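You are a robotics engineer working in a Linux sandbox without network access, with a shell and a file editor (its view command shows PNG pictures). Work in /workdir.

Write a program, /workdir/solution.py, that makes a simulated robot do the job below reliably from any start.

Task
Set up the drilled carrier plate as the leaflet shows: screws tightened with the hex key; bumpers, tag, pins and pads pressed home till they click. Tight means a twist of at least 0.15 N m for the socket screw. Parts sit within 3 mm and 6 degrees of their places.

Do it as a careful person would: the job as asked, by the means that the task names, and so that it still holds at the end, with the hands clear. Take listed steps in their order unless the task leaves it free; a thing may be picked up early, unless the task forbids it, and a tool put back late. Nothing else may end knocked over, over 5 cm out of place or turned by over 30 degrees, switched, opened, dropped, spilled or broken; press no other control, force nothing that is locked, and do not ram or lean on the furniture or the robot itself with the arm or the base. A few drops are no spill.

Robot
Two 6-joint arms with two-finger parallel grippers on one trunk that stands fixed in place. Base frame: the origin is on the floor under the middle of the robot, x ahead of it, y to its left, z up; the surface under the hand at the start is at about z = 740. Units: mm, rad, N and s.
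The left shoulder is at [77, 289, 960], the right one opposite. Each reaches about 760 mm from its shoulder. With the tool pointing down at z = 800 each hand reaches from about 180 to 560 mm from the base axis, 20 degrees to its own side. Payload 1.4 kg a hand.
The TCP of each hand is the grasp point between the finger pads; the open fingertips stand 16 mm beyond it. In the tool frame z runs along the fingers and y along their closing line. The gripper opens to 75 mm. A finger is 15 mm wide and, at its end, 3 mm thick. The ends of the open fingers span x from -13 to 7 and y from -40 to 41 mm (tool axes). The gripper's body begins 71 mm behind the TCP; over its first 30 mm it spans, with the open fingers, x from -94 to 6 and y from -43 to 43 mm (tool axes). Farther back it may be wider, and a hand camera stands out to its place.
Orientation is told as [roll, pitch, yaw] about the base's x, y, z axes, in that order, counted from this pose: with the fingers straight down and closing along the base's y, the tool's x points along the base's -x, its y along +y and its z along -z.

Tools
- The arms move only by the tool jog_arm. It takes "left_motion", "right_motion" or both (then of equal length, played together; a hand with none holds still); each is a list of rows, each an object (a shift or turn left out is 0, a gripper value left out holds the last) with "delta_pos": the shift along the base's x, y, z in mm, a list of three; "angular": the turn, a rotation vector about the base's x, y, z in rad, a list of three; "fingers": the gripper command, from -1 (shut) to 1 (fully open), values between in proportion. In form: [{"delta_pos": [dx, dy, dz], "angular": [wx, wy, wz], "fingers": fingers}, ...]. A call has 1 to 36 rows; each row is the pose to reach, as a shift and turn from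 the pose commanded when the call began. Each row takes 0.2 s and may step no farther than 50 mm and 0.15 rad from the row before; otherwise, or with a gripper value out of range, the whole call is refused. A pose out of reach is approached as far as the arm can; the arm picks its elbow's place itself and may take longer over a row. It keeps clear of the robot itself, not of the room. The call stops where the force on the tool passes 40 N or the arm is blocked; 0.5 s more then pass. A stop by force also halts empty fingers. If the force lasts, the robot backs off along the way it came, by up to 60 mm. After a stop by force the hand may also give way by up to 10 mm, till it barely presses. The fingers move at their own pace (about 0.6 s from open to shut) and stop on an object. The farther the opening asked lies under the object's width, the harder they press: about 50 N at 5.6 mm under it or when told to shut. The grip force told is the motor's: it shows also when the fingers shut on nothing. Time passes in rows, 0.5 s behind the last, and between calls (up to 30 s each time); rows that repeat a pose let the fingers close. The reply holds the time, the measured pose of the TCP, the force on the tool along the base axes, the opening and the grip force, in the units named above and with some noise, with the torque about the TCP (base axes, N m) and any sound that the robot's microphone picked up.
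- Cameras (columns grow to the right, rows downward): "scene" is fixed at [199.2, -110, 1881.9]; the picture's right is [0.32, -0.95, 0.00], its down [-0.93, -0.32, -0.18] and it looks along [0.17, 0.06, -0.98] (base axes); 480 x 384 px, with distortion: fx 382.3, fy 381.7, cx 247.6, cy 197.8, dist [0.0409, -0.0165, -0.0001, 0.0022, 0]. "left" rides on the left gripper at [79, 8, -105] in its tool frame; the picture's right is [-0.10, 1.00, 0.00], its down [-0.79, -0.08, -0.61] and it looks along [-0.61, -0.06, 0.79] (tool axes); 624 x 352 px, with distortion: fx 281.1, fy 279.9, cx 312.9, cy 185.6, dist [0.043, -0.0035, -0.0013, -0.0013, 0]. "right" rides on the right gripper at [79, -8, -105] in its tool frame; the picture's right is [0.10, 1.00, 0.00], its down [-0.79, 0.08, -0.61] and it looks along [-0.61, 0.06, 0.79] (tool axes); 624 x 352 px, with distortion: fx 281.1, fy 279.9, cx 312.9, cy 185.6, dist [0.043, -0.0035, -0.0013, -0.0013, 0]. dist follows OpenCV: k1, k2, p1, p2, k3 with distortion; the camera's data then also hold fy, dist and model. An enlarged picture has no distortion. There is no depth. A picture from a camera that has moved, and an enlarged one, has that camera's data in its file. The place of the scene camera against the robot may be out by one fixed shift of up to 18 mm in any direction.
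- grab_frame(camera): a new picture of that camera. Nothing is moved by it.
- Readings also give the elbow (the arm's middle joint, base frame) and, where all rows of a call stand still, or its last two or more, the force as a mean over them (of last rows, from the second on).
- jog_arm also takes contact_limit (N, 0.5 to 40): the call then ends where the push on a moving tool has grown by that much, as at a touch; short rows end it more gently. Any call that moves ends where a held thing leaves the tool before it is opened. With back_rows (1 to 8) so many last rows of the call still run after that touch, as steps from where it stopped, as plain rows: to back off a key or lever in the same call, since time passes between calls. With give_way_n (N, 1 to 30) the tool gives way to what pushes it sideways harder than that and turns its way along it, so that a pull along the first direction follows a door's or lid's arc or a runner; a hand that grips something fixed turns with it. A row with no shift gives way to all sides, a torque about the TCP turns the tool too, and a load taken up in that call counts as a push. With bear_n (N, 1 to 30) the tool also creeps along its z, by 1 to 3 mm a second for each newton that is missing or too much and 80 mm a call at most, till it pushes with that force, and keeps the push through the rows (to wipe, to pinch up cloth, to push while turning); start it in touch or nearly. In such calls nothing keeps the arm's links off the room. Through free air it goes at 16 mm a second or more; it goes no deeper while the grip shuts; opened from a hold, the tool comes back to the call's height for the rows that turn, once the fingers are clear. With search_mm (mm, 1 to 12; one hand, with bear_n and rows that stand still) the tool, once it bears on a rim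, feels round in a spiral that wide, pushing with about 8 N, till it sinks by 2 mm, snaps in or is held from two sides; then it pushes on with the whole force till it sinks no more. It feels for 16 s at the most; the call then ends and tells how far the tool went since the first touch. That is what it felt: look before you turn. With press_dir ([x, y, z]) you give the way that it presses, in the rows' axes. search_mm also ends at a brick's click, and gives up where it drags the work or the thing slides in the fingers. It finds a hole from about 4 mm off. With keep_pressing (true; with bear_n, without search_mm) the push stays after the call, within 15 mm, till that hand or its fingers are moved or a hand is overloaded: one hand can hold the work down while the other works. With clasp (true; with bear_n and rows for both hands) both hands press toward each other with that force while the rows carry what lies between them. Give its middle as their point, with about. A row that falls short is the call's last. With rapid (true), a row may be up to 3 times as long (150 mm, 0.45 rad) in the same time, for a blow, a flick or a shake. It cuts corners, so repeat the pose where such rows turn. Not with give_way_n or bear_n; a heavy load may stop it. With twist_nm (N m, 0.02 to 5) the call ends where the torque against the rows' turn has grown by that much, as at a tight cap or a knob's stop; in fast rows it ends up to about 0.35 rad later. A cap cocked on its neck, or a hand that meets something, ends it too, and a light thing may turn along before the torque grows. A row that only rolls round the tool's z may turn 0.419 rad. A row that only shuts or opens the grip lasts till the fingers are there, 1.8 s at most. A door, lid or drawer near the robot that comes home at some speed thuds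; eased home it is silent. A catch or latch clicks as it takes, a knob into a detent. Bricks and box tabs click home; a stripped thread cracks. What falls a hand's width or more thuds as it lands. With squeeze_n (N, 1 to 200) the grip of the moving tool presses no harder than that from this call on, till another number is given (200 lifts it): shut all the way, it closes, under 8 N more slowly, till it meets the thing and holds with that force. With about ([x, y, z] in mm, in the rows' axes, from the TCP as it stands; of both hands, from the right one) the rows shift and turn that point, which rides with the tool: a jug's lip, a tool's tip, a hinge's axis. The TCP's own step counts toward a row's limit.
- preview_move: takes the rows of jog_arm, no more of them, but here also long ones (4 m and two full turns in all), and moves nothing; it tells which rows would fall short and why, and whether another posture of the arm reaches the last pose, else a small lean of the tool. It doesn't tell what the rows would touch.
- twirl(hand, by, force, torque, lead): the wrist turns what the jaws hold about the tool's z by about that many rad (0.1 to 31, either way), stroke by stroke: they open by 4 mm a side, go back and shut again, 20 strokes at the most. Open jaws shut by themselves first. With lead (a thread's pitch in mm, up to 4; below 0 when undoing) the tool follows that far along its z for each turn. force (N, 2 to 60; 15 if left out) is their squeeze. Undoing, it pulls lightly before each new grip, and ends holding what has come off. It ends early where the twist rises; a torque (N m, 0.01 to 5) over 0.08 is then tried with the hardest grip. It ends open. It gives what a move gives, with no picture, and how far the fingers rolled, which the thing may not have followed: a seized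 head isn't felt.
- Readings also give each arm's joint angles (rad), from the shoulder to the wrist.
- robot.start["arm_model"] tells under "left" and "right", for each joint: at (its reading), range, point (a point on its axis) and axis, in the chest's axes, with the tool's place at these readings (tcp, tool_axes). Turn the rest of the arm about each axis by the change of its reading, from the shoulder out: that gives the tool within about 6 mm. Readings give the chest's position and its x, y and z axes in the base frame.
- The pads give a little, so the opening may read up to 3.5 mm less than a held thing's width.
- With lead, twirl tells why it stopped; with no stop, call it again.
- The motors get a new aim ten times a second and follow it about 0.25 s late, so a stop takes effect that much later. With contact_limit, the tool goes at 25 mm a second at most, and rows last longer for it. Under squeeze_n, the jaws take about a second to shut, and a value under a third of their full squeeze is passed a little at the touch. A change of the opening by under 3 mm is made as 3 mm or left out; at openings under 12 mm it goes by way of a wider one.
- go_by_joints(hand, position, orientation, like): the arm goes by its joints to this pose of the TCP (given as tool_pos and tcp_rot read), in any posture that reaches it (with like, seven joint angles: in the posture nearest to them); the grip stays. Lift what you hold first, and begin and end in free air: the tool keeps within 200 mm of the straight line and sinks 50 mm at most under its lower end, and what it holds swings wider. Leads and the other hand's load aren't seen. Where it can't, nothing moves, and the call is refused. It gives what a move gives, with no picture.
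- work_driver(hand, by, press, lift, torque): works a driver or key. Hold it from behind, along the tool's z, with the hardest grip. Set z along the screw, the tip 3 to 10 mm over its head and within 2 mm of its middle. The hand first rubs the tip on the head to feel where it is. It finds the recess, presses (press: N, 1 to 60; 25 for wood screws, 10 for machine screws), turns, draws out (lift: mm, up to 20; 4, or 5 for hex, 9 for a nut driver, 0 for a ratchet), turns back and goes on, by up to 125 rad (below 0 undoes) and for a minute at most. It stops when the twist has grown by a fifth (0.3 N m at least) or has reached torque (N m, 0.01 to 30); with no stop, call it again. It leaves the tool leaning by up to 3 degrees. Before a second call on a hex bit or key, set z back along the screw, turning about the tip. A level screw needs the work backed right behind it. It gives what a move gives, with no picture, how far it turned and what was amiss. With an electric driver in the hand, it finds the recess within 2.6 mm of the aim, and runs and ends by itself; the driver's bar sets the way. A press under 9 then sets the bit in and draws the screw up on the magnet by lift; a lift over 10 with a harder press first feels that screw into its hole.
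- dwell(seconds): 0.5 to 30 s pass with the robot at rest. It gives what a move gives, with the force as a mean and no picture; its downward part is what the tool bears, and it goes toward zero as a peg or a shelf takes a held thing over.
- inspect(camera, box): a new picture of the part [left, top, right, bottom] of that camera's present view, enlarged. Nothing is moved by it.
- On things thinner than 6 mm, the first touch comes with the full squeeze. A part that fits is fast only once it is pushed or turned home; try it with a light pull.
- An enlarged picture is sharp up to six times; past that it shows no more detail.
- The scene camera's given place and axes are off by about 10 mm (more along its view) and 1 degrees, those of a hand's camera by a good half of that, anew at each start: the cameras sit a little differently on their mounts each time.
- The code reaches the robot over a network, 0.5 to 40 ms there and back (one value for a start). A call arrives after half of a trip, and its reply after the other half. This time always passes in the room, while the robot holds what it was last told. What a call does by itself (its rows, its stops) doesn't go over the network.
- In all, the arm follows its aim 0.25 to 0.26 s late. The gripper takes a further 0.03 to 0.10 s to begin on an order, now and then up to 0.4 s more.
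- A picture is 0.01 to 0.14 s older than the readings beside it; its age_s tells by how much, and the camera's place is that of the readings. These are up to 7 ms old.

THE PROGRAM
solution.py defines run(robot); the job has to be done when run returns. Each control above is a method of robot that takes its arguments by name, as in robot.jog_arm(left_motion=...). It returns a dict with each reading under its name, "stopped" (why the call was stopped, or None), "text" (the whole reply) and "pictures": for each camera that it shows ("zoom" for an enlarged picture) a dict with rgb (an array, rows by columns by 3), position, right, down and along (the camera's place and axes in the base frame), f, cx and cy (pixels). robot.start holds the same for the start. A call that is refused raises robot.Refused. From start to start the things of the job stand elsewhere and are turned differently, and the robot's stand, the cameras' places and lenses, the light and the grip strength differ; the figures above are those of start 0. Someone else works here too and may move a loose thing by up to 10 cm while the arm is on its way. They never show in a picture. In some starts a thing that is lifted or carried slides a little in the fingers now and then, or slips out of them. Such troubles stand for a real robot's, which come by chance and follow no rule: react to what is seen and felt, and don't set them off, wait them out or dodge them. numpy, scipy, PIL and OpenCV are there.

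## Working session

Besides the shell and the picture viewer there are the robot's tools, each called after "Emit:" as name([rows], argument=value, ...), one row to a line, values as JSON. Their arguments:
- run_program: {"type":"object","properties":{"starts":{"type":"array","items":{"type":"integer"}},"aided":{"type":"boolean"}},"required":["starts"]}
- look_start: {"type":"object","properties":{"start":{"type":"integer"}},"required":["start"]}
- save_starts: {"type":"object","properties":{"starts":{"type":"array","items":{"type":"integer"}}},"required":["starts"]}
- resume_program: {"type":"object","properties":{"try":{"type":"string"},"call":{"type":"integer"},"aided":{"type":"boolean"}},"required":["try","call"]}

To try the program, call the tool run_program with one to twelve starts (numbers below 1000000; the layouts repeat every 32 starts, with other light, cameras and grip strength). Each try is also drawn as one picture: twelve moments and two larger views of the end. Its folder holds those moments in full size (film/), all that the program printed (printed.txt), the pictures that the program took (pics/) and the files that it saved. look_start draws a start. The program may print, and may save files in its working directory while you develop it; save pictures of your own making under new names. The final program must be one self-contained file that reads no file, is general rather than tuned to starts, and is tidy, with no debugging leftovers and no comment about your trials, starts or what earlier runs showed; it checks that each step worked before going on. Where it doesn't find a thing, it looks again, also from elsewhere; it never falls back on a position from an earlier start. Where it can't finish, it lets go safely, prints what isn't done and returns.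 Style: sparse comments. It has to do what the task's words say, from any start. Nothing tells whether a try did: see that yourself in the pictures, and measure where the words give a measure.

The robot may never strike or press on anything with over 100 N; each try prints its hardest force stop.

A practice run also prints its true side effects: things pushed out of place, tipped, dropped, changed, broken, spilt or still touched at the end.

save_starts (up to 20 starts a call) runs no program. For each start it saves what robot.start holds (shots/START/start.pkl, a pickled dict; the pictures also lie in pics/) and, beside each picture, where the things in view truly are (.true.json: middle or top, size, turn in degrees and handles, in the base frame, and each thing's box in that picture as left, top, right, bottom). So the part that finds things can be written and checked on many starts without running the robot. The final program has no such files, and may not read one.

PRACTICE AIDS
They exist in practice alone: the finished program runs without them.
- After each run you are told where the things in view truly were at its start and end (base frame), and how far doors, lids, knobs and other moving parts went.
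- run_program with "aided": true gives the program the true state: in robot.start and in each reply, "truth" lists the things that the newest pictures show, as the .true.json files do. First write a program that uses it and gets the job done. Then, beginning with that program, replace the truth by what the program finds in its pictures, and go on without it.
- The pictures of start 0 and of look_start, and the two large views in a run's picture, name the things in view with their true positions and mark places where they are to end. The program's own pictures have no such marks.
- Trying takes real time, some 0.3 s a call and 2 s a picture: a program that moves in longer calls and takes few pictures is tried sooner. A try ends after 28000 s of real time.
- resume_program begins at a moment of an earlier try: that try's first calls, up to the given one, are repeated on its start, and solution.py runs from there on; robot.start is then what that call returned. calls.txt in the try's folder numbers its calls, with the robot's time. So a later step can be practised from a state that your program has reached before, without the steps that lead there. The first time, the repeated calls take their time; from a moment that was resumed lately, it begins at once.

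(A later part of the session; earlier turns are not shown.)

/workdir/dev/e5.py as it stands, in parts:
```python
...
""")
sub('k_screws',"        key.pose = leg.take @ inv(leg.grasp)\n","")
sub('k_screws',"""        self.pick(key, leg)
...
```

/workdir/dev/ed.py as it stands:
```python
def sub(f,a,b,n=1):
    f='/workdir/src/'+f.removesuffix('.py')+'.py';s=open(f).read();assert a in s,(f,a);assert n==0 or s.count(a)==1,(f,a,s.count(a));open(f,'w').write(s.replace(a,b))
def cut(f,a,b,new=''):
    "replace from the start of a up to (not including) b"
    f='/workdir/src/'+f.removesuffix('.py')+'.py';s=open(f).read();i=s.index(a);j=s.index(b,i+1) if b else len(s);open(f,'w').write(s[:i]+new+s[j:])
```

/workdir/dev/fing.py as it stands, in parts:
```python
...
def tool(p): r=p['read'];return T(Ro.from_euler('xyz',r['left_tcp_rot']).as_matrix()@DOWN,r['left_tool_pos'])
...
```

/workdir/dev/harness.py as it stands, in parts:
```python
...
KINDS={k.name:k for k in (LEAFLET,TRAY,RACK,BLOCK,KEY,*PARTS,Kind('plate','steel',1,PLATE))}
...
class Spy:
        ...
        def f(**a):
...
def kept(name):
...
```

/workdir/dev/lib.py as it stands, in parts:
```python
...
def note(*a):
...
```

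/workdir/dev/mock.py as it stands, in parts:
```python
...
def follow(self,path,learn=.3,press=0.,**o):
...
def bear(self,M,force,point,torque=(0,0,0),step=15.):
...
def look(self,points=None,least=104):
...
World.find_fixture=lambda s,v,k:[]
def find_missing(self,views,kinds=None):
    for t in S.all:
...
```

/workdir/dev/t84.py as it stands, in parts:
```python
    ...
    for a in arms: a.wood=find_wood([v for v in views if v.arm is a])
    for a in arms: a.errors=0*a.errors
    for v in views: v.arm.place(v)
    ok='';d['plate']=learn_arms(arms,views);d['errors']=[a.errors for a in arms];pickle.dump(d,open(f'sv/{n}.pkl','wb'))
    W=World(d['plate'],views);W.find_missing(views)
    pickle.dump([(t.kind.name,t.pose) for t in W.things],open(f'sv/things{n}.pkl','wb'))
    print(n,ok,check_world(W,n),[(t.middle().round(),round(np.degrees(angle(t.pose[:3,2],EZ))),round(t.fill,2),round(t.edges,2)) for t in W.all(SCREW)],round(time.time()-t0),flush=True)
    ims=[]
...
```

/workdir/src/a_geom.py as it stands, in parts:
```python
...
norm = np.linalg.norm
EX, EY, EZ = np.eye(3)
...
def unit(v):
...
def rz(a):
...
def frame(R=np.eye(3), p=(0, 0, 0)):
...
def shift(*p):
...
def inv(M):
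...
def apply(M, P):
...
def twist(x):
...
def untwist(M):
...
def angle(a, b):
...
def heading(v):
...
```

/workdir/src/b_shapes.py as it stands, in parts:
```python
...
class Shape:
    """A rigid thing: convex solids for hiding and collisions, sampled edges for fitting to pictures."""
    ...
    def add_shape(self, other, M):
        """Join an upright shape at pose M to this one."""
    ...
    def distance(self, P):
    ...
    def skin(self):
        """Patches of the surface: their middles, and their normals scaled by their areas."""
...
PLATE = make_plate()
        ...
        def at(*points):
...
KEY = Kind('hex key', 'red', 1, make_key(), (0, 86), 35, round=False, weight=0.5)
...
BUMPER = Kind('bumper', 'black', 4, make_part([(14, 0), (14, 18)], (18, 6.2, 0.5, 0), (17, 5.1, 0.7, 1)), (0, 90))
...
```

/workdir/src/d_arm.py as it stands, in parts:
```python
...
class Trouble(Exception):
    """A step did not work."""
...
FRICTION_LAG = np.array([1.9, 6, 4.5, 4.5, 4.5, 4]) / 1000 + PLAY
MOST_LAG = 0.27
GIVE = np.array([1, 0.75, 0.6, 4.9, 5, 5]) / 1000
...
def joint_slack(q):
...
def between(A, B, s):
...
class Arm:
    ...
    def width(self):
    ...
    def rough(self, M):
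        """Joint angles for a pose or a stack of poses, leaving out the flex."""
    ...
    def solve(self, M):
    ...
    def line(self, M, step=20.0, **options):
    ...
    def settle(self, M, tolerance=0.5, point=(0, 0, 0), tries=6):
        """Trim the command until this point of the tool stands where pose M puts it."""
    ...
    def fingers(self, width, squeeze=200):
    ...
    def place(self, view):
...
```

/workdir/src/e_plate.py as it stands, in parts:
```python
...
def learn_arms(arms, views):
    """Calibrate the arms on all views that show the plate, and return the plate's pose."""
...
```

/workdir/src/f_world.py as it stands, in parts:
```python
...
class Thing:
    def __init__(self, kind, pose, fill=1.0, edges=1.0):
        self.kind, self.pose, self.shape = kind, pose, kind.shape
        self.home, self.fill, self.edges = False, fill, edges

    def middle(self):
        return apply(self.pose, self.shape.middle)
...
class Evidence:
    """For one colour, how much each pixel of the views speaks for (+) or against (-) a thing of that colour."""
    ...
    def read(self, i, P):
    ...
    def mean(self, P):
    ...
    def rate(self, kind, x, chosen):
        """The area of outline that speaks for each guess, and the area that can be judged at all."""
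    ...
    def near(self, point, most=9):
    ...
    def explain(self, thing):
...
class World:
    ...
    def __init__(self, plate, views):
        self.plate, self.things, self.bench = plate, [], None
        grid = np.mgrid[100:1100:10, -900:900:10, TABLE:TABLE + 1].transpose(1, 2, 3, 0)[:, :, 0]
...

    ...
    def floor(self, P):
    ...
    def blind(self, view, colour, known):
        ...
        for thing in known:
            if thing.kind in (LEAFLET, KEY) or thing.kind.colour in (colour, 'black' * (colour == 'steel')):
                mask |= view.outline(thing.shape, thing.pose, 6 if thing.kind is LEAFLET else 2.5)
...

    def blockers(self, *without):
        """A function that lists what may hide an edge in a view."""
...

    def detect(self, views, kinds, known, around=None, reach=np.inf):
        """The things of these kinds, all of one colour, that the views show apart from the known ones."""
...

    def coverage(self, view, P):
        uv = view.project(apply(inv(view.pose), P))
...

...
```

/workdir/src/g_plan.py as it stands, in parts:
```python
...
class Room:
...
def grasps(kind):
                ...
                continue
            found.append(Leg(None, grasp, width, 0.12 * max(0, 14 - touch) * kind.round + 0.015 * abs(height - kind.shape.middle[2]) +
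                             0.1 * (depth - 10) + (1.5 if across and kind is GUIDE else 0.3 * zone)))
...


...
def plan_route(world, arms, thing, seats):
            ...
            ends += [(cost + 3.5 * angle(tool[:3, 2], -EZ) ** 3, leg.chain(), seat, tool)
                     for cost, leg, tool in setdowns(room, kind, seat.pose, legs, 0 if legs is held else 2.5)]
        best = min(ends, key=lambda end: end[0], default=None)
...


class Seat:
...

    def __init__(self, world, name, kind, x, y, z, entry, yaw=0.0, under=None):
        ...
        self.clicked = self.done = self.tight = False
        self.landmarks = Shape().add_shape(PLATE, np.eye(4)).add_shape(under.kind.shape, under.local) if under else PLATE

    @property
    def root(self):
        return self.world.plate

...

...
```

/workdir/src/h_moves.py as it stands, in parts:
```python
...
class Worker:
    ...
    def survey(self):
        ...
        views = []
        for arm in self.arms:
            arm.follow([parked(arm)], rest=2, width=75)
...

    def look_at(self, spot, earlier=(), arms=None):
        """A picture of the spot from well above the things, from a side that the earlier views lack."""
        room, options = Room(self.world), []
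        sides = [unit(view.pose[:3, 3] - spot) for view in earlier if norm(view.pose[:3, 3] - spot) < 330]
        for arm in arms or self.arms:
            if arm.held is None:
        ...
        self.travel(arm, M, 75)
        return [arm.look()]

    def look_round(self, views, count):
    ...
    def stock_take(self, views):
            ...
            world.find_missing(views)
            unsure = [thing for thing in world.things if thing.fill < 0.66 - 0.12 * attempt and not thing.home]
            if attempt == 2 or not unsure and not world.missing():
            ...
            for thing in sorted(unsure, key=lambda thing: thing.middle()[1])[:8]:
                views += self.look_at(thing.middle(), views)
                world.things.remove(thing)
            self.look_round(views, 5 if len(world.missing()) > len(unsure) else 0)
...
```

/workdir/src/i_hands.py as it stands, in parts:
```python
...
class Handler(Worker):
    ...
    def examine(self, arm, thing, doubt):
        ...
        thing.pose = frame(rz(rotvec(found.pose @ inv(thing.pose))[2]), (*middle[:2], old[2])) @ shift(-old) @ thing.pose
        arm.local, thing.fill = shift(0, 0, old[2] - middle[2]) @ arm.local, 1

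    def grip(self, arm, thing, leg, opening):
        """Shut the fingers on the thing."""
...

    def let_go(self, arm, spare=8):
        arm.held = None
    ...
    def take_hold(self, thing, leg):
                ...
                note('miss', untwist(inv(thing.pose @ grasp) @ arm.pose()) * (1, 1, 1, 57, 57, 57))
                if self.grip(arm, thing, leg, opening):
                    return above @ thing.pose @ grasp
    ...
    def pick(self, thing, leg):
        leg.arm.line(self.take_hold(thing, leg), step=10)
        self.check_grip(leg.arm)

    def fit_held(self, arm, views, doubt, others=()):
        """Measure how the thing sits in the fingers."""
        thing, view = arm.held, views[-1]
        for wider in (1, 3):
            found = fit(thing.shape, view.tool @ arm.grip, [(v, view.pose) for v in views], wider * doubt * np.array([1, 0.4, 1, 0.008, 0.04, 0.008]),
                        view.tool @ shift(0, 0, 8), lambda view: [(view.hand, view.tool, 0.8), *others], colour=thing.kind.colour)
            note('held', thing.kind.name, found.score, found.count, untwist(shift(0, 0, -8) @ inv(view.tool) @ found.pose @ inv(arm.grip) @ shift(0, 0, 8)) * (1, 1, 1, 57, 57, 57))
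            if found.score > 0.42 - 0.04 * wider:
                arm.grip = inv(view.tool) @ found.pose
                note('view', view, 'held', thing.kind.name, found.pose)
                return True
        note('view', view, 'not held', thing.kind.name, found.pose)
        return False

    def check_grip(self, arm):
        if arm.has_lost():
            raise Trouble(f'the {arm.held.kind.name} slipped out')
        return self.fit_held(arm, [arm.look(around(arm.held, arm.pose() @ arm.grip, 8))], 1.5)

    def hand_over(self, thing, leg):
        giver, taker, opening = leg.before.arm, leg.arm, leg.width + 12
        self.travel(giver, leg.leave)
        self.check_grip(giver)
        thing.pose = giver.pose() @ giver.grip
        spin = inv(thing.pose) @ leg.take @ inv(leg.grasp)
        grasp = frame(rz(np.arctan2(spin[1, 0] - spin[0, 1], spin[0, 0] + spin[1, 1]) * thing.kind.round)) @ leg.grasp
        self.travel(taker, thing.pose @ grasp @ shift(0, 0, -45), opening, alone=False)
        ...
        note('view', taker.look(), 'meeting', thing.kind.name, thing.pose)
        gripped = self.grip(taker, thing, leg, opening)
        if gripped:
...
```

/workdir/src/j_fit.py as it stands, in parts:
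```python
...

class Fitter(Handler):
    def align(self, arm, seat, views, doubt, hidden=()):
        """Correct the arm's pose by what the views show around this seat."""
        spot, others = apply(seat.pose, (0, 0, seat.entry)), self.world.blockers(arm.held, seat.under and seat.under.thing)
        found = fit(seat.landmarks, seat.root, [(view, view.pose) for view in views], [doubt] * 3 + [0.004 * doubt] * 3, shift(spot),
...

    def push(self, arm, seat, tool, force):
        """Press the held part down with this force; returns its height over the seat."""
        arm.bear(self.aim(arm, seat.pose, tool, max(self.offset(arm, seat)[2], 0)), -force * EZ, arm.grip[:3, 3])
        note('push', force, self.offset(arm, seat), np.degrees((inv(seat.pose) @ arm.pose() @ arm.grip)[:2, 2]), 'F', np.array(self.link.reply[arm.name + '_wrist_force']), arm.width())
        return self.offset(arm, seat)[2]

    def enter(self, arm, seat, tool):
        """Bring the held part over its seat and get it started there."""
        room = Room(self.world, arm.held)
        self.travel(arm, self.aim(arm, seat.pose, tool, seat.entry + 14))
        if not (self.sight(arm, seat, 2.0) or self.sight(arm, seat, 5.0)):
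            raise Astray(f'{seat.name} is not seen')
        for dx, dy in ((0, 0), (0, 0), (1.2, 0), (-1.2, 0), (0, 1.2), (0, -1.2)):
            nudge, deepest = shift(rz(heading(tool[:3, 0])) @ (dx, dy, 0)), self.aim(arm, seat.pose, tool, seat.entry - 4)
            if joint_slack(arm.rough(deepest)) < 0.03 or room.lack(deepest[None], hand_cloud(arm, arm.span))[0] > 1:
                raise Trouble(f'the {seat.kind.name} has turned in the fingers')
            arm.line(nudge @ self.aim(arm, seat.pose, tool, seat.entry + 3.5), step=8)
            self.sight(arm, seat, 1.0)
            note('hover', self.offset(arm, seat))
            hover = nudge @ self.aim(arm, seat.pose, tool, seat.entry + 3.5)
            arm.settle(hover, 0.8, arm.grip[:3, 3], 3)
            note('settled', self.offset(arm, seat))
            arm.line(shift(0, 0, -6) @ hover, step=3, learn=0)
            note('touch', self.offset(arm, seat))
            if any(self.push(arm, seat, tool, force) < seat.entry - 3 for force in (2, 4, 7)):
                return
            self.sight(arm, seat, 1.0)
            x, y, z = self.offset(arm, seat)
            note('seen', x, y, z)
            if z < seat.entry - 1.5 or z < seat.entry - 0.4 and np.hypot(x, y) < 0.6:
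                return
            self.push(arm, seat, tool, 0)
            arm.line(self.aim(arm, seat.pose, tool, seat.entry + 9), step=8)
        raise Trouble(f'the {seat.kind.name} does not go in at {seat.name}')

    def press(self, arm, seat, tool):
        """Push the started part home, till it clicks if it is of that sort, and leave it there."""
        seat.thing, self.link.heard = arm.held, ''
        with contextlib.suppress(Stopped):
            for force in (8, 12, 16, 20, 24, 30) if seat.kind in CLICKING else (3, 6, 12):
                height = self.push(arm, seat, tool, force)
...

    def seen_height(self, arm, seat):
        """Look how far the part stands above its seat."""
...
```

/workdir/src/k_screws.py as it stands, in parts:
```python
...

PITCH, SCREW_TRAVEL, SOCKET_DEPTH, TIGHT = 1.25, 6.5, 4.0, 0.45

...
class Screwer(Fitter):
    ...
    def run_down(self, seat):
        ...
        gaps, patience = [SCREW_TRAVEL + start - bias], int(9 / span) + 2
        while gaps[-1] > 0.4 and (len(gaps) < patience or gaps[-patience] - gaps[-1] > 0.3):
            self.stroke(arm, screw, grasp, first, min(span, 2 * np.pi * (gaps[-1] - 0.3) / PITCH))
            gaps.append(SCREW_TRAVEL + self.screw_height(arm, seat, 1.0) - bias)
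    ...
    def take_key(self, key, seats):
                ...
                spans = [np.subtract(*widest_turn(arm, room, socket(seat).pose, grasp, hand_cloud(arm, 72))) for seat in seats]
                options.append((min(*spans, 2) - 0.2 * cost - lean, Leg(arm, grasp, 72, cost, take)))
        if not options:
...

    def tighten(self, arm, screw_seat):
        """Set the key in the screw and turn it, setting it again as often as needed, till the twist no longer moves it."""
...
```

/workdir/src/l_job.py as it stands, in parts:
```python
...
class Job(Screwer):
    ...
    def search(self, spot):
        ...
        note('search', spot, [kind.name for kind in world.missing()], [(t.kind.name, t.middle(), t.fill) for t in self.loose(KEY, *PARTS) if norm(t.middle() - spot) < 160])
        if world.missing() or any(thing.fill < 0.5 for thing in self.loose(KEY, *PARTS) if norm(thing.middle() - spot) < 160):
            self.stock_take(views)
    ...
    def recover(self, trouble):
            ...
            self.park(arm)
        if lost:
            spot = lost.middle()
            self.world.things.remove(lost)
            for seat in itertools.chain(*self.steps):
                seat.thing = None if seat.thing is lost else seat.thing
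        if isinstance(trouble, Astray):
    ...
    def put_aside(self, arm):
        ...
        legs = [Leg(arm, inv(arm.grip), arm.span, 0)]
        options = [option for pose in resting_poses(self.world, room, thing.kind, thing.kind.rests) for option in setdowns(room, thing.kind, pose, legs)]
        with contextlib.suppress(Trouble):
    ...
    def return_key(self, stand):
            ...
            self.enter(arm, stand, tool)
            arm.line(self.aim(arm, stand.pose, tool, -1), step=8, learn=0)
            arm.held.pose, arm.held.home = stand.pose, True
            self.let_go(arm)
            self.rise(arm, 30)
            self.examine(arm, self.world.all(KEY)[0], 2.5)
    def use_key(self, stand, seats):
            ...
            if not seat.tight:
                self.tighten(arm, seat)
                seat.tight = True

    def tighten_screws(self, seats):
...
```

View /workdir/v/a.png

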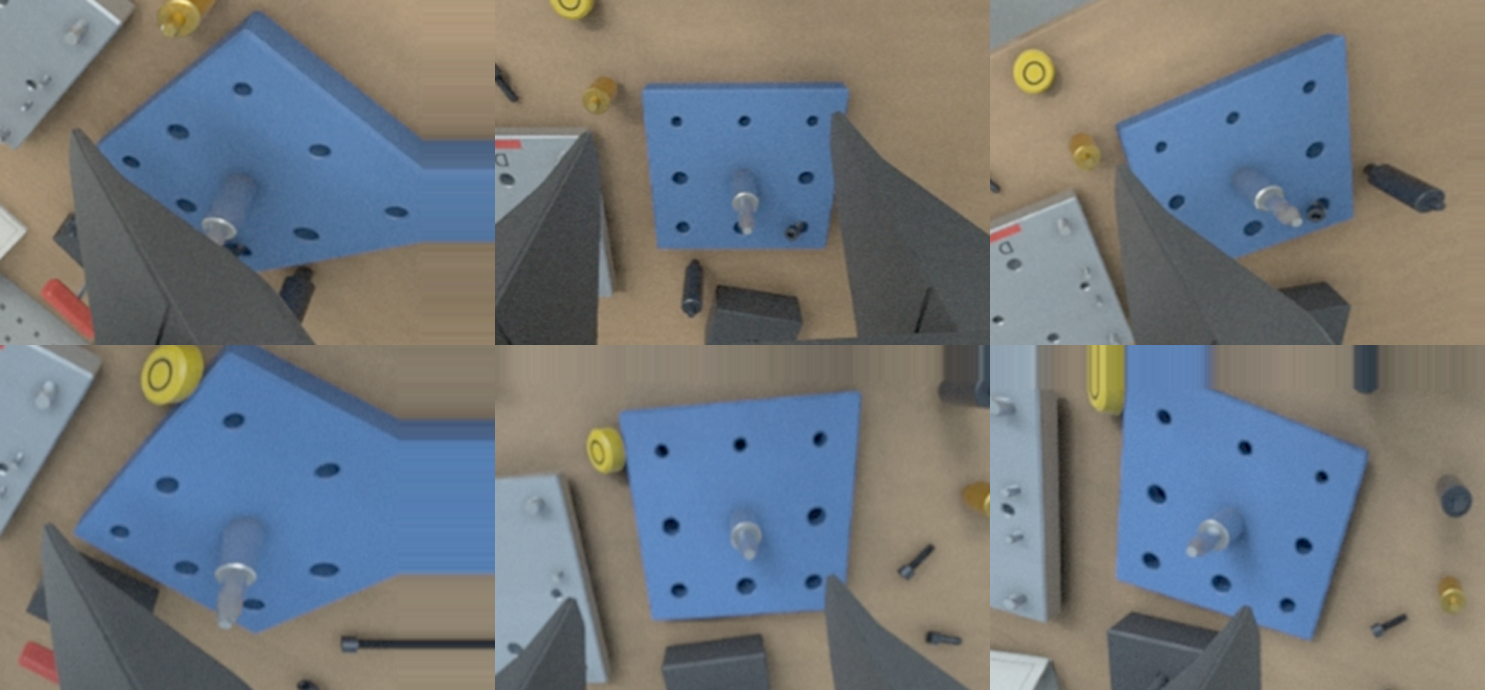

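```bash
cd /workdir/dev; export OMP_NUM_THREADS=1 OPENBLAS_NUM_THREADS=1; cat > e2.py <<'E'
from ed import *
sub('f_world',"        self.home, self.fill, self.edges = False, fill, edges\n","""        self.home, self.fill, self.edges = False, fill, edges
        self.sure = edges > 0.38 and fill > 0.3 and 2 * edges + fill > 1.42
""")
sub('f_world',"self.plate, self.things, self.bench = plate, [], None","self.plate, self.things, self.ghosts, self.bench = plate, [], [], None")
sub('f_world',"""thing.kind.colour in (colour, 'black' * (colour == 'steel')):""","""thing.kind.colour == colour or {thing.kind.colour, colour} == {'black', 'steel'}:""")
cut('f_world',"    def detect(self","    def coverage",'''    def detect(self, views, kinds):
        """Add the things of these kinds, all of one colour, that the views show for sure; returns the doubtful finds."""
        evidence, grid, doubtful = Evidence(self, views, kinds[0].colour, self.things), self.grid(4), []
        grid[..., 2] = self.floor(grid)
        heights = (8, 57) if KEY in kinds else (5, 16)
        heat = cv2.GaussianBlur(np.max([evidence.mean(grid + (0, 0, z)) for z in heights], axis=0).astype(np.float32), (0, 0), 0.7)
        for _ in range(6 * sum(kind.count for kind in kinds) + 4):
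            peak, wanted = np.unravel_index(np.argmax(heat), heat.shape), [kind for kind in kinds if kind in self.missing()]
            if heat[peak] < -0.3 or not wanted:
                break
            heat[norm(grid[..., :2] - grid[peak][:2], axis=2) < 22] = -1
            if evidence.mean(grid[peak] + np.outer(heights, EZ)).max() > -0.2:
                best = self.judge(evidence, [guess for kind in wanted for guess in self.guesses(evidence, kind, grid[peak])])
                if best and best.area > 0.1 * min(len(views), 3) * norm(best.kind.painted.skin[1], axis=1).sum():
                    thing = Thing(best.kind, best.pose, best.gain / best.area, best.edges)
                    if thing.sure and not self.clashes(thing):
                        self.things.append(thing)
                        evidence.explain(thing)
                    else:
                        doubtful.append(thing)
        return doubtful

    def in_rack(self, views, kind):
        """Finds of such a thing standing or leaning in the holes of the rack."""
        evidence, found, radius = Evidence(self, views, kind.colour, self.things), [], kind.corners[kind.corners[:, 2] < 5, 0].max()
        for rack, (x, y, bore) in itertools.product(self.all(RACK), RACK_HOLES):
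            pose, lean = rack.pose @ shift(x, y, RACK.height - kind.stub), 0.08 * (bore - radius) if kind is SCREW else 0.04
            chosen = evidence.near(apply(pose, kind.shape.middle), 4)
            if bore > radius and chosen:
                for doubt in (1, 0.3):
                    best = fit(kind.shape, pose, [(views[i], views[i].pose) for i in chosen], doubt * np.array([1.5, 1.5, 0.5, lean, lean, 1e-3]),
                               shift(apply(pose, 7 * EZ)), self.blockers(), colour=kind.colour)
                    pose = best.pose
                axis = pose[:3, 2]
                gain, area = evidence.rate(kind, np.r_[apply(pose, kind.shape.middle), heading(axis), angle(axis, EZ)][None], chosen)
                found.append(Thing(kind, pose, max(gain[0] / (area[0] + 1), 0.35 * (kind.colour == 'steel')), best.score * (best.count > 40)))
        return found

    def clashes(self, thing):
        points = apply(thing.pose, thing.kind.cloud)
        return any(other.shape.distance(apply(inv(other.pose), points)).min() < -1.5 or norm(other.middle() - thing.middle()) < 10
                   for other in self.all(*PARTS) if norm(other.middle() - thing.middle()) < 90)

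''')
cut('f_world',"    def find_missing",None,'''    def find_missing(self, views):
        doubtful = []
        for colour in ('red', 'orange', 'green', 'brass', 'black', 'steel'):
            kinds = [kind for kind in dict.fromkeys(self.missing()) if kind.colour == colour]
            doubtful += self.detect(views, kinds) if kinds else []
        for kind in dict.fromkeys(self.missing()):
            doubtful += self.in_rack(views, kind) if kind.stub and kind is not KEY else []
        note('doubtful', [(t.kind.name, t.middle().round(), round(t.fill, 2), round(t.edges, 2)) for t in doubtful if t.edges > 0.2])
        for thing in sorted(doubtful, key=lambda thing: -3 * thing.edges - thing.fill):
            haunted = not thing.sure and any(ghost.kind is thing.kind and norm(ghost.middle() - thing.middle()) < 15 for ghost in self.ghosts)
            if thing.kind in self.missing() and thing.fill > 0.1 and 3 * thing.edges + thing.fill > 1.1 and not haunted and not self.clashes(thing):
                self.things.append(thing)
''')
sub('h_moves',"""    def look_at(self, spot, earlier=(), arms=None):
        \"\"\"A picture of the spot from well above the things, from a side that the earlier views lack.\"\"\"""","""    def look_at(self, spot, earlier=(), enlarged=False):
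        \"\"\"Pictures of the spot from well above the things, from a side that the earlier views lack.\"\"\"""")
sub('h_moves',"for arm in arms or self.arms:","for arm in self.arms:")
sub('h_moves',"        return [arm.look()]\n","        return [arm.look()] + [arm.look(spot + box(-50, 50, -50, 50, -10, 30)) for _ in range(enlarged)]\n")
sub('h_moves',"if thing.fill < 0.66 - 0.12 * attempt and not thing.home]","if not thing.sure]")
sub('h_moves',"views += self.look_at(thing.middle(), views)\n","views += self.look_at(thing.middle(), views, True)\n")
sub('i_hands',"arm.local, thing.fill = shift(0, 0, old[2] - middle[2]) @ arm.local, 1","arm.local, thing.sure = shift(0, 0, old[2] - middle[2]) @ arm.local, True")
sub('l_job',"any(thing.fill < 0.5 for thing in self.loose(KEY, *PARTS) if norm(thing.middle() - spot) < 160)","not all(thing.sure for thing in self.loose(KEY, *PARTS) if norm(thing.middle() - spot) < 160)")
sub('l_job',"            self.world.things.remove(lost)\n","            self.world.things.remove(lost)\n            self.world.ghosts.append(lost)\n")
E
python e2.py; grep -n "look_at(" ../src/*.py | cut -c1-140; python - <<'E'
s=open('t84.py').read()
s=s.replace("    for a in arms: a.errors=0*a.errors\n    for v in views: v.arm.place(v)\n    ok='';d['plate']=learn_arms(arms,views);d['errors']=[a.errors for a in arms];pickle.dump(d,open(f'sv/{n}.pkl','wb'))\n","""    ok='';NOTEFILE[0]=open(f'/tmp/n{n}.txt','w')
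    if 'new' not in d and n not in (9,21):
        for a in arms: a.errors=0*a.errors
        for v in views: v.arm.place(v)
        d['new']=1;d['plate']=learn_arms(arms,views);d['errors']=[a.errors for a in arms];pickle.dump(d,open(f'sv/{n}.pkl','wb'))
""")
s=s.replace("for t in W.all(SCREW)],round","for t in W.all(SCREW)],'UNSURE',[(t.kind.name,round(t.fill,2),round(t.edges,2)) for t in W.things if not t.sure],round")
open('t84.py','w').write(s)
E
L=$(python -c "from lib import *;print(*[n for n in LAYOUTS if n not in (9,21)])"); A="9 "$(echo $L | tr ' ' '\n' | awk 'NR%2'); B="21 "$(echo $L | tr ' ' '\n' | awk 'NR%2==0'); nohup python t84.py $A > /tmp/a.txt 2>&1 &
nohup python t84.py $B > /tmp/b.txt 2>&1 & sleep 100; cat /tmp/a.txt /tmp/b.txt | sed 's/np.float[0-9]*//g;s/array//g' | cut -c1-400
```

```text
../src/h_moves.py:130:    def look_at(self, spot, earlier=(), enlarged=False):
../src/h_moves.py:162:            new = self.look_at(grid[i], views)
../src/h_moves.py:176:                views += self.look_at(thing.middle(), views, True)
../src/l_job.py:14:            views += self.look_at(spot, views)
../src/l_job.py:28:            views += self.look_at(world.plate[:3, 3], views)
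9  [] [(([406., 472., 746.]), 83, (0.34), 0.64), (([482., 508., 746.]), 83, (0.61), 0.56)] UNSURE [] 22
0  [] [(([280., 226., 746.]), 83, (0.84), 0.52), (([279., 107., 746.]), 83, (0.71), 0.55)] UNSURE [] 43
21  [] [(([385., 129., 744.]), 81, (0.68), 0.63), (([517., 372., 762.]), 29, (0.62), 0.51)] UNSURE [('thick pin', (0.5), 0.46)] 37
2  [] [(([344., 224., 744.]), 82, (0.66), 0.59), (([486., 227., 746.]), 83, (0.77), 0.48)] UNSURE [] 51
```

```bash
cd /workdir/dev; export OMP_NUM_THREADS=1 OPENBLAS_NUM_THREADS=1; cat > t87.py <<'E'
from harness import *
def att(v,kind,pose,d,turn): return fit(kind.shape,pose,[(v,v.pose)],np.array([d,.4*min(d,1.5),d,.008*min(d,1.5),turn,.008*min(d,1.5)]),v.tool@shift(0,0,8),lambda w:[(w.hand,w.tool,.8)],colour=kind.colour)
rng=np.random.default_rng(0);n=0;t0=time.time()
for run in ('026_start40','026_start52','026_start44'):
    V=kept(run)
    for i,v in enumerate(V):
        if v.info[0] not in('held','not held') or i%4 and v.info[0]=='held' or v.info[1]=='bumper': continue
        k=KINDS[v.info[1]];f=att(v,k,v.info[2],.7,.03)
        if f.score>.58: continue
        n+=1;s=max((att(v,k,shift(0,0,-d)@v.info[2],3,.12) for d in (0,6,12,18)),key=lambda f:f.score);s=att(v,k,s.pose,1,.04)
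        if s.score>f.score+.03: print(run[-2:],i,v.info[:2],round(f.score,2),f.count,round(s.score,2),s.count,untwist(shift(0,0,-8)@inv(v.tool)@s.pose@inv(v.info[2])@v.tool@shift(0,0,8))*(1,1,1,57,57,57))
print(n,time.time()-t0)
E
python t87.py
```

```text
40 100 ('not held', 'black post') 0.24 114 0.57 115 [ 10.4    0.36  11.68   0.22 -10.1   -0.13]
40 101 ('not held', 'black post') 0.34 68 0.64 120 [11.28  0.6  14.83  0.19 -7.15 -0.09]
40 103 ('not held', 'black post') 0.29 67 0.59 121 [11.92  0.55 14.35 -0.26 -4.67  0.19]
40 105 ('not held', 'black post') 0.3 68 0.6 121 [12.2   0.45 13.96  0.1  -3.58 -0.02]
52 116 ('held', 'black post') 0.5 112 0.56 110 [-0.45 -0.15  1.02  0.44  2.92  0.34]
44 76 ('held', 'hex key') 0.44 272 0.52 295 [-1.18 -0.08  2.08 -0.41  3.84 -0.18]
15 9.695603370666504
```

```bash
cd /workdir/dev; cat > e3.py <<'E'
from ed import *
sub('d_arm',"MOST_LAG = 0.27","MOST_LAG = 0.36")
# grip and held fit
cut('i_hands',"    def grip(self","    def let_go",'''    def grip(self, arm, thing, leg, tool, opening):
        """Shut the fingers on the thing; the tool pose is the one that was aimed at."""
        arm.fingers(0, SQUEEZE.get(thing.kind, 200))
        miss = untwist(inv(arm.pose()) @ tool)
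        note('closed', arm.width(), leg.width, self.link.reply[arm.name + '_finger_force'], miss * (1, 1, 1, 57, 57, 57))
        if not leg.width - (7 if thing.kind in SQUEEZE else 4) < arm.width() < leg.width + 2.5:
            arm.fingers(opening)
            return False
        arm.held, arm.grip, arm.span = thing, twist(miss * (1, 0, 1, 0, 1, 0)) @ inv(tool) @ thing.pose, leg.width
        return True

''')
sub('i_hands',"if self.grip(arm, thing, leg, opening):","if self.grip(arm, thing, leg, thing.pose @ grasp, opening):")
sub('i_hands',"gripped = self.grip(taker, thing, leg, opening)","gripped = self.grip(taker, thing, leg, thing.pose @ grasp, opening)")
cut('i_hands',"    def fit_held(self","    def check_grip",'''    def fit_held(self, arm, views, doubt, others=()):
        """Measure how the thing sits in the fingers; it may have slid down in them, and rubber is squashed."""
        thing, view = arm.held, views[-1]
        narrow = min(1, (arm.width() + 1.1) / arm.span) if thing.kind is BUMPER else 1
        middle = shift(apply(arm.grip, thing.shape.middle))
        squash = inv(arm.grip) @ middle @ np.diag([narrow ** -0.2, narrow, 1, 1]) @ inv(middle) @ arm.grip

        def fit_from(pose, doubt):
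            sigma = np.array([1, 0.4, 1, 0.008, 0.04, 0.008]) * np.minimum(doubt, (9, 1.5, 9, 1.5, 9, 1.5))
            return fit(thing.shape, pose, [(v, view.pose) for v in views], sigma, view.tool @ shift(0, 0, 8),
                       lambda view: [(view.hand, view.tool, 0.8), *others], colour=thing.kind.colour)

        start = view.tool @ arm.grip @ squash
        found = fit_from(start, doubt)
        if found.score < 0.58:
            slid = fit_from(max((fit_from(shift(0, 0, -drop) @ start, 3) for drop in (0, 6, 12, 18)), key=lambda f: f.score).pose, 1)
            note('slid', found.score, found.count, slid.score, slid.count)
            found = slid if slid.score > max(found.score + 0.05, 0.38) and slid.count > 0.6 * found.count else found
        grip = inv(view.tool) @ found.pose @ np.linalg.inv(squash)
        note('held', thing.kind.name, found.score, found.count, untwist(shift(0, 0, -8) @ grip @ inv(arm.grip) @ shift(0, 0, 8)) * (1, 1, 1, 57, 57, 57))
        note('view', view, 'held', thing.kind.name, found.pose)
        if found.score > 0.33:
            arm.grip = twist(untwist(grip))
        return found.score > 0.33

''')
sub('i_hands',"""        return self.fit_held(arm, [arm.look(around(arm.held, arm.pose() @ arm.grip, 8))], 1.5)""",
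"""        if not self.fit_held(arm, [arm.look(around(arm.held, arm.pose() @ arm.grip, 8))], 1.5):
            self.fit_held(arm, [arm.look(around(arm.held, shift(0, 0, -10) @ arm.pose() @ arm.grip, 25))], 2.5)""")
# seats
cut('g_plan',"        self.landmarks = Shape()","    @property\n    def root",'''        self.started = max(entry - 8, 0.5 * entry + 0.5)
        self.landmarks = Shape().add_shape(under.landmarks, np.eye(4)).add_shape(under.kind.shape, under.local) if under else PLATE

    def below(self):
        return [self.under.thing, *self.under.below()] if self.under else []

''')
sub('j_fit',"self.world.blockers(arm.held, seat.under and seat.under.thing)","self.world.blockers(arm.held, *seat.below())")
sub('j_fit','''class Fitter(Handler):''','''class Balked(Trouble):
    """A part does not go in as it is held."""


class Fitter(Handler):''')
cut('j_fit',"    def push(self","    def seen_height",'''    def push(self, arm, seat, tool, force):
        """Press the held part down with this force; returns its height over the seat."""
        try:
            arm.bear(self.aim(arm, seat.pose, tool, max(self.offset(arm, seat)[2], 0)), -force * EZ, arm.grip[:3, 3])
        except Stopped as stop:
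            if 'blocked' not in str(stop):
                raise
        note('push', force, self.offset(arm, seat), np.degrees((inv(seat.pose) @ arm.pose() @ arm.grip)[:2, 2]), 'F', np.array(self.link.reply[arm.name + '_wrist_force']), arm.width())
        return self.offset(arm, seat)[2]

    def approach(self, arm, seat, tool):
        self.travel(arm, self.aim(arm, seat.pose, tool, seat.entry + 14))
        if not (self.sight(arm, seat, 2.0) or self.sight(arm, seat, 5.0)):
            raise Astray(f'{seat.name} is not seen')

    def touch_down(self, arm, seat, tool, nudge):
        """Lower the held part, by sight, onto the mouth of its seat."""
        arm.line(shift(nudge) @ self.aim(arm, seat.pose, tool, seat.entry + 3.5), step=8)
        self.sight(arm, seat, 1.0)
        note('hover', self.offset(arm, seat), nudge)
        hover = shift(nudge) @ self.aim(arm, seat.pose, tool, seat.entry + 3.5)
        arm.settle(hover, 0.8, arm.grip[:3, 3], 3)
        note('settled', self.offset(arm, seat))
        arm.line(shift(0, 0, -6) @ hover, step=3, learn=0)
        note('touch', self.offset(arm, seat))

    def sinks(self, arm, seat, tool):
        """Push the part into the mouth; it gets a firm push only once it is seen to be on its way."""
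        for force in (2, 4, 7, 11, 16):
            if force == 11:
                self.sight(arm, seat, 1.0)
                x, y, z = self.offset(arm, seat)
                note('seen', x, y, z)
                if z > seat.entry - (0.4 if np.hypot(x, y) < 0.6 else 1.5):
                    return False
            if self.push(arm, seat, tool, force) < seat.started or 'snap' in self.link.heard:
                return norm(self.offset(arm, seat)[:2]) < 7
        return False

    def enter(self, arm, seat, tool):
        """Bring the held part over its seat and get it well started there, feeling round the place if need be."""
        room, nudges, again = Room(self.world, arm.held), [(0, 0)], False
        self.approach(arm, seat, tool)
        self.link.heard, ray = '', frame(rz(heading(-tool[:3, 0])))
        for attempt in range(8):
            deepest, nudge = self.aim(arm, seat.pose, tool, seat.entry - 4), apply(ray, (*nudges[0], 0))
            if joint_slack(arm.rough(deepest)) < 0.03 or room.lack(deepest[None], hand_cloud(arm, arm.span))[0] > 1:
                raise Trouble(f'the {seat.kind.name} has turned in the fingers')
            self.touch_down(arm, seat, tool, nudge)
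            if self.sinks(arm, seat, tool):
                return
            miss = seat.pose[:3, :3] @ self.offset(arm, seat) - nudge
            if not attempt:
                ahead = 2 * np.sign(seat.entry - miss[2])
                nudges += [(ahead, 0), (-ahead, 0), (0, 1.8), (0, -1.8), (2 * ahead, 0), (-2 * ahead, 0), (0, 0)]
            again = norm(miss[:2]) > 1.3 and not again
            nudges = nudges if again else nudges[1:]
            self.push(arm, seat, tool, 0)
            arm.line(self.aim(arm, seat.pose, tool, seat.entry + 9), step=8)
        raise Balked(f'the {seat.kind.name} does not go in at {seat.name}')

    def press(self, arm, seat, tool):
        """Push the started part home, till it clicks if it is of that sort, and leave it there."""
        seat.thing, height = arm.held, 99
        with contextlib.suppress(Stopped):
            for force in (8, 12, 16, 20, 24, 30) if seat.kind in CLICKING else (3, 6, 12):
                if 'snap' in self.link.heard or height < (-7 if seat.kind in CLICKING else 1):
                    break
                height = self.push(arm, seat, tool, force)
        height = self.offset(arm, seat)[2]
        note('pressed', force, self.link.heard, self.offset(arm, seat))
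        seat.clicked |= 'snap' in self.link.heard
        seat.thing.pose, seat.thing.home = seat.pose @ shift(0, 0, height * (height > 1.5 and not seat.clicked)), True
        with contextlib.suppress(Stopped):
            self.push(arm, seat, tool, 0)
        self.let_go(arm)
        self.rise(arm)

''')
sub('j_fit',"            self.take_hold(thing, leg)\n","            self.take_hold(thing, leg)\n            self.link.heard = ''\n")
# screws
sub('k_screws',"1.25, 6.5, 4.0, 0.45","1.25, 6.5, 4.0, 0.3")
sub('k_screws',"while gaps[-1] > 0.4 and","while gaps[-1] > 0.35 and")
sub('k_screws',"(gaps[-1] - 0.3) / PITCH","(gaps[-1] - 0.2) / PITCH")
sub('k_screws',"options.append((min(*spans, 2) - 0.2 * cost - lean, Leg","options.append((min(*spans, 1.8) + 3 * min(*spans, 1.3) - 0.2 * cost - lean - 0.4 * (lean > 0.7), Leg")
cut('k_screws',"    def tighten(self",None,'''    def twist_on(self, arm):
        return self.link.reply[arm.name + '_torque'][2]

    def move_key(self, arm, seat, turn, place, press):
        """Turn the key about its shaft to this angle, with its tip going to this place."""
        start = inv(seat.pose) @ arm.pose(arm.goal) @ arm.grip
        start[:3, 3] = self.offset(arm, seat)
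        path = [arm.solve(seat.pose @ between(start, frame(rz(turn), place), s) @ inv(arm.grip)) for s in (1 / 3, 2 / 3, 1)]
        arm.follow(path, learn=0, press=press, turn=0.1, rest=2)
        note('turn', np.degrees(turn), self.offset(arm, seat), np.array(place), np.array(self.link.reply[arm.name + '_torque']), np.array(self.link.reply[arm.name + '_wrist_force']), self.link.heard)

    def turn_key(self, arm, seat, turn, last):
        """Turn the key, feeling round for the socket; returns the angle reached, whether it got in, and whether the screw is tight."""
        inside, firm, top = False, 0, min(self.offset(arm, seat)[2], seat.entry + 1.5)
        for count in range(40):
            place = self.offset(arm, seat)
            inside = (inside or place[2] < max(top - 2.3, seat.entry - 2.6) or self.twist_on(arm) > 0.18) and place[2] > -5.5
            firm = (firm + 1) * (self.twist_on(arm) > TIGHT - 0.03 * (firm > 0))
            if firm > 1 or turn <= last - 0.1 * (self.twist_on(arm) > 0.18) or not inside and (count > 6 or norm(place[:2]) > 4):
                break
            turn -= np.clip((TIGHT + 0.08 - self.twist_on(arm)) / 1.3, 0.02, min(0.26, max(turn - last, 0.05)))
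            sideways = 0.8 * place if inside else rz(2.4 * count) @ EX * (count > 0) * (1 + 0.15 * count)
            self.move_key(arm, seat, turn, (*sideways[:2], place[2]), 4)
        return turn, inside, firm > 1

    def draw_key(self, arm, seat, turn):
        """Ease the key back till it is slack in the socket, and lift it out."""
        for count, pull in enumerate((0, 1, 2, 2, 3, 3, 4, 4, 5, 6, 7, 8, 10, 12)):
            place = self.offset(arm, seat)
            if place[2] > seat.entry + 1.5:
                break
            turn += np.clip(self.twist_on(arm) / 4, -0.03, 0.06) + 0.02 * (-1) ** count * (count > 5)
            self.move_key(arm, seat, turn, place * (0.8, 0.8, 1) + 2.5 * EZ, -pull)
        arm.line(seat.pose @ frame(rz(turn), (seat.entry + 8) * EZ) @ inv(arm.grip), step=6, learn=0)
        note('out', self.offset(arm, seat))
        return turn

    def tighten(self, arm, screw_seat):
        """Set the key in the screw and turn it, setting it again as often as needed, till the twist is high enough."""
        seat = socket(screw_seat)
        first, last = widest_turn(arm, Room(self.world, arm.held), seat.pose, inv(arm.grip), hand_cloud(arm, 72))
        turn = first = min(first, (first + last) / 2 + 1.3)
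        note('tighten', np.degrees([first, last]))
        key = Seat(self.world, seat.name, KEY, *seat.local[:3, 3], seat.entry, first, screw_seat)
        self.approach(arm, key, None)
        for _ in range(14):
            key.local = seat.local @ frame(rz(turn))
            self.touch_down(arm, key, None, np.zeros(3))
            turn, inside, screw_seat.tight = self.turn_key(arm, seat, turn, last)
            turn = self.draw_key(arm, seat, turn)
            if screw_seat.tight:
                return
            back = (first - turn - 0.1) // (np.pi / 3) * np.pi / 3 + 0.1 if inside and first - turn > 1.15 else first - turn
            arm.follow(turning(arm, shift(0, 0, seat.entry + 8) @ seat.pose, inv(arm.grip), turn, turn + back))
            turn += back
        raise Trouble(f'the key does not get {seat.name} tight')
''')
sub('l_job',"                self.tighten(arm, seat)\n                seat.tight = True\n","                self.tighten(arm, seat)\n")
sub('l_job',"""            arm.line(self.aim(arm, stand.pose, tool, -1), step=8, learn=0)
""","""            arm.line(self.aim(arm, stand.pose, tool, -1), step=8, learn=0)
            if self.offset(arm, stand)[2] > 4 and all(self.push(arm, stand, tool, force) > 6 for force in (2, 5)):
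                raise Trouble('the hex key does not go down into its block')
""")
sub('l_job',"""        if lost:
            spot""","""        for arm in self.arms:
            if arm.held and isinstance(trouble, Balked):
                self.put_aside(arm)
        if lost:
            spot""")
sub('l_job',"for option in setdowns(room, thing.kind, pose, legs)]","for option in setdowns(room, thing.kind, pose, legs) or setdowns(room, thing.kind, pose, legs, -5)]")
sub('g_plan',"""                     for cost, leg, tool in setdowns(room, kind, seat.pose, legs, 0 if legs is held else 2.5)]""",
"""                     for cost, leg, tool in setdowns(room, kind, seat.pose, legs, -1.5 if legs is held else 2.5)]""")
sub('g_plan',"""            found.append(Leg(None, grasp, width, 0.12""","""            end_on = kind.round and kind.height > 50 and abs(unit(apply(grasp, (79, 0, -105)))[2]) > 0.975
            found.append(Leg(None, grasp, width, 2 * end_on + 0.12""")
E
python e3.py; sed -n '/def add_shape/,/return self/p' ../src/b_shapes.py; grep -A3 "^def twist\|^def untwist" ../src/a_geom.py;  cat /tmp/a.txt /tmp/b.txt | sed 's/np.float[0-9]*//g;s/array//g;s/[()]//g' | sort -n | cut -c1-260
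```

```text
    def add_shape(self, other, M):
        """Join an upright shape at pose M to this one."""
        rows = other.rows.copy()
        rows[:, :12] = (rows[:, :12].reshape(-1, 3) @ M[:3, :3].T).reshape(-1, 12) + np.r_[M[:3, 3], np.zeros(9)]
        self.rows, self.sunk = np.vstack([self.rows, rows]), max(self.sunk, other.sunk)
        self.walls += [(*apply(M, (x, y, 0))[:2], r0, z0 + M[2, 3], r1, z1 + M[2, 3]) for x, y, r0, z0, r1, z1 in other.walls]
        for hull in other.hulls:
            self.add_solid(apply(M, hull))
        return self
def twist(x):
    return frame(rot(x[3:]), x[:3])


def untwist(M):
    return np.r_[M[:3, 3], rotvec(M)]


0  [] [[280., 226., 746.], 83, 0.84, 0.52, [279., 107., 746.], 83, 0.71, 0.55] UNSURE [] 43
2  [] [[344., 224., 744.], 82, 0.66, 0.59, [486., 227., 746.], 83, 0.77, 0.48] UNSURE [] 51
4  [] [[322., -13., 744.], 83, 0.53, 0.58, [261.,  47., 746.], 83, 0.57, 0.57] UNSURE [] 53
5  [] [[382., 482., 746.], 83, 0.71, 0.69, [636., 283., 746.], 83, 0.61, 0.64] UNSURE [] 43
6  [] [[539., 312., 743.], 81, 0.71, 0.63, [227.,  57., 746.], 83, 0.79, 0.38] UNSURE ['screw', 0.79, 0.38] 54
7  [] [[329., 374., 746.], 83, 0.76, 0.54, [649., 240., 746.], 83, 0.59, 0.58] UNSURE [] 45
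8  [] [[439.,  82., 746.], 83, 0.72, 0.48, [483., 525., 746.], 83, 0.7, 0.51] UNSURE ['hex key', 0.5, 0.4, 'gold post', 0.52, 0.39] 54
9  [] [[406., 472., 746.], 83, 0.34, 0.64, [482., 508., 746.], 83, 0.61, 0.56] UNSURE [] 22
10  [] [[246., 460., 743.], 81, 0.73, 0.61, [343., 516., 746.], 83, 0.52, 0.58] UNSURE ['gold post', 0.42, 0.36] 50
11  [] [[399., 299., 746.], 83, 0.57, 0.68, [552., 427., 746.], 83, 0.59, 0.6] UNSURE ['gold post', 0.23, 0.46] 44
12  [] [[349., 411., 746.], 83, 0.64, 0.67, [568., 158., 746.], 83, 0.52, 0.5] UNSURE [] 40
21  [] [[385., 129., 744.], 81, 0.68, 0.63, [517., 372., 762.], 29, 0.62, 0.51] UNSURE ['thick pin', 0.5, 0.46] 37
```

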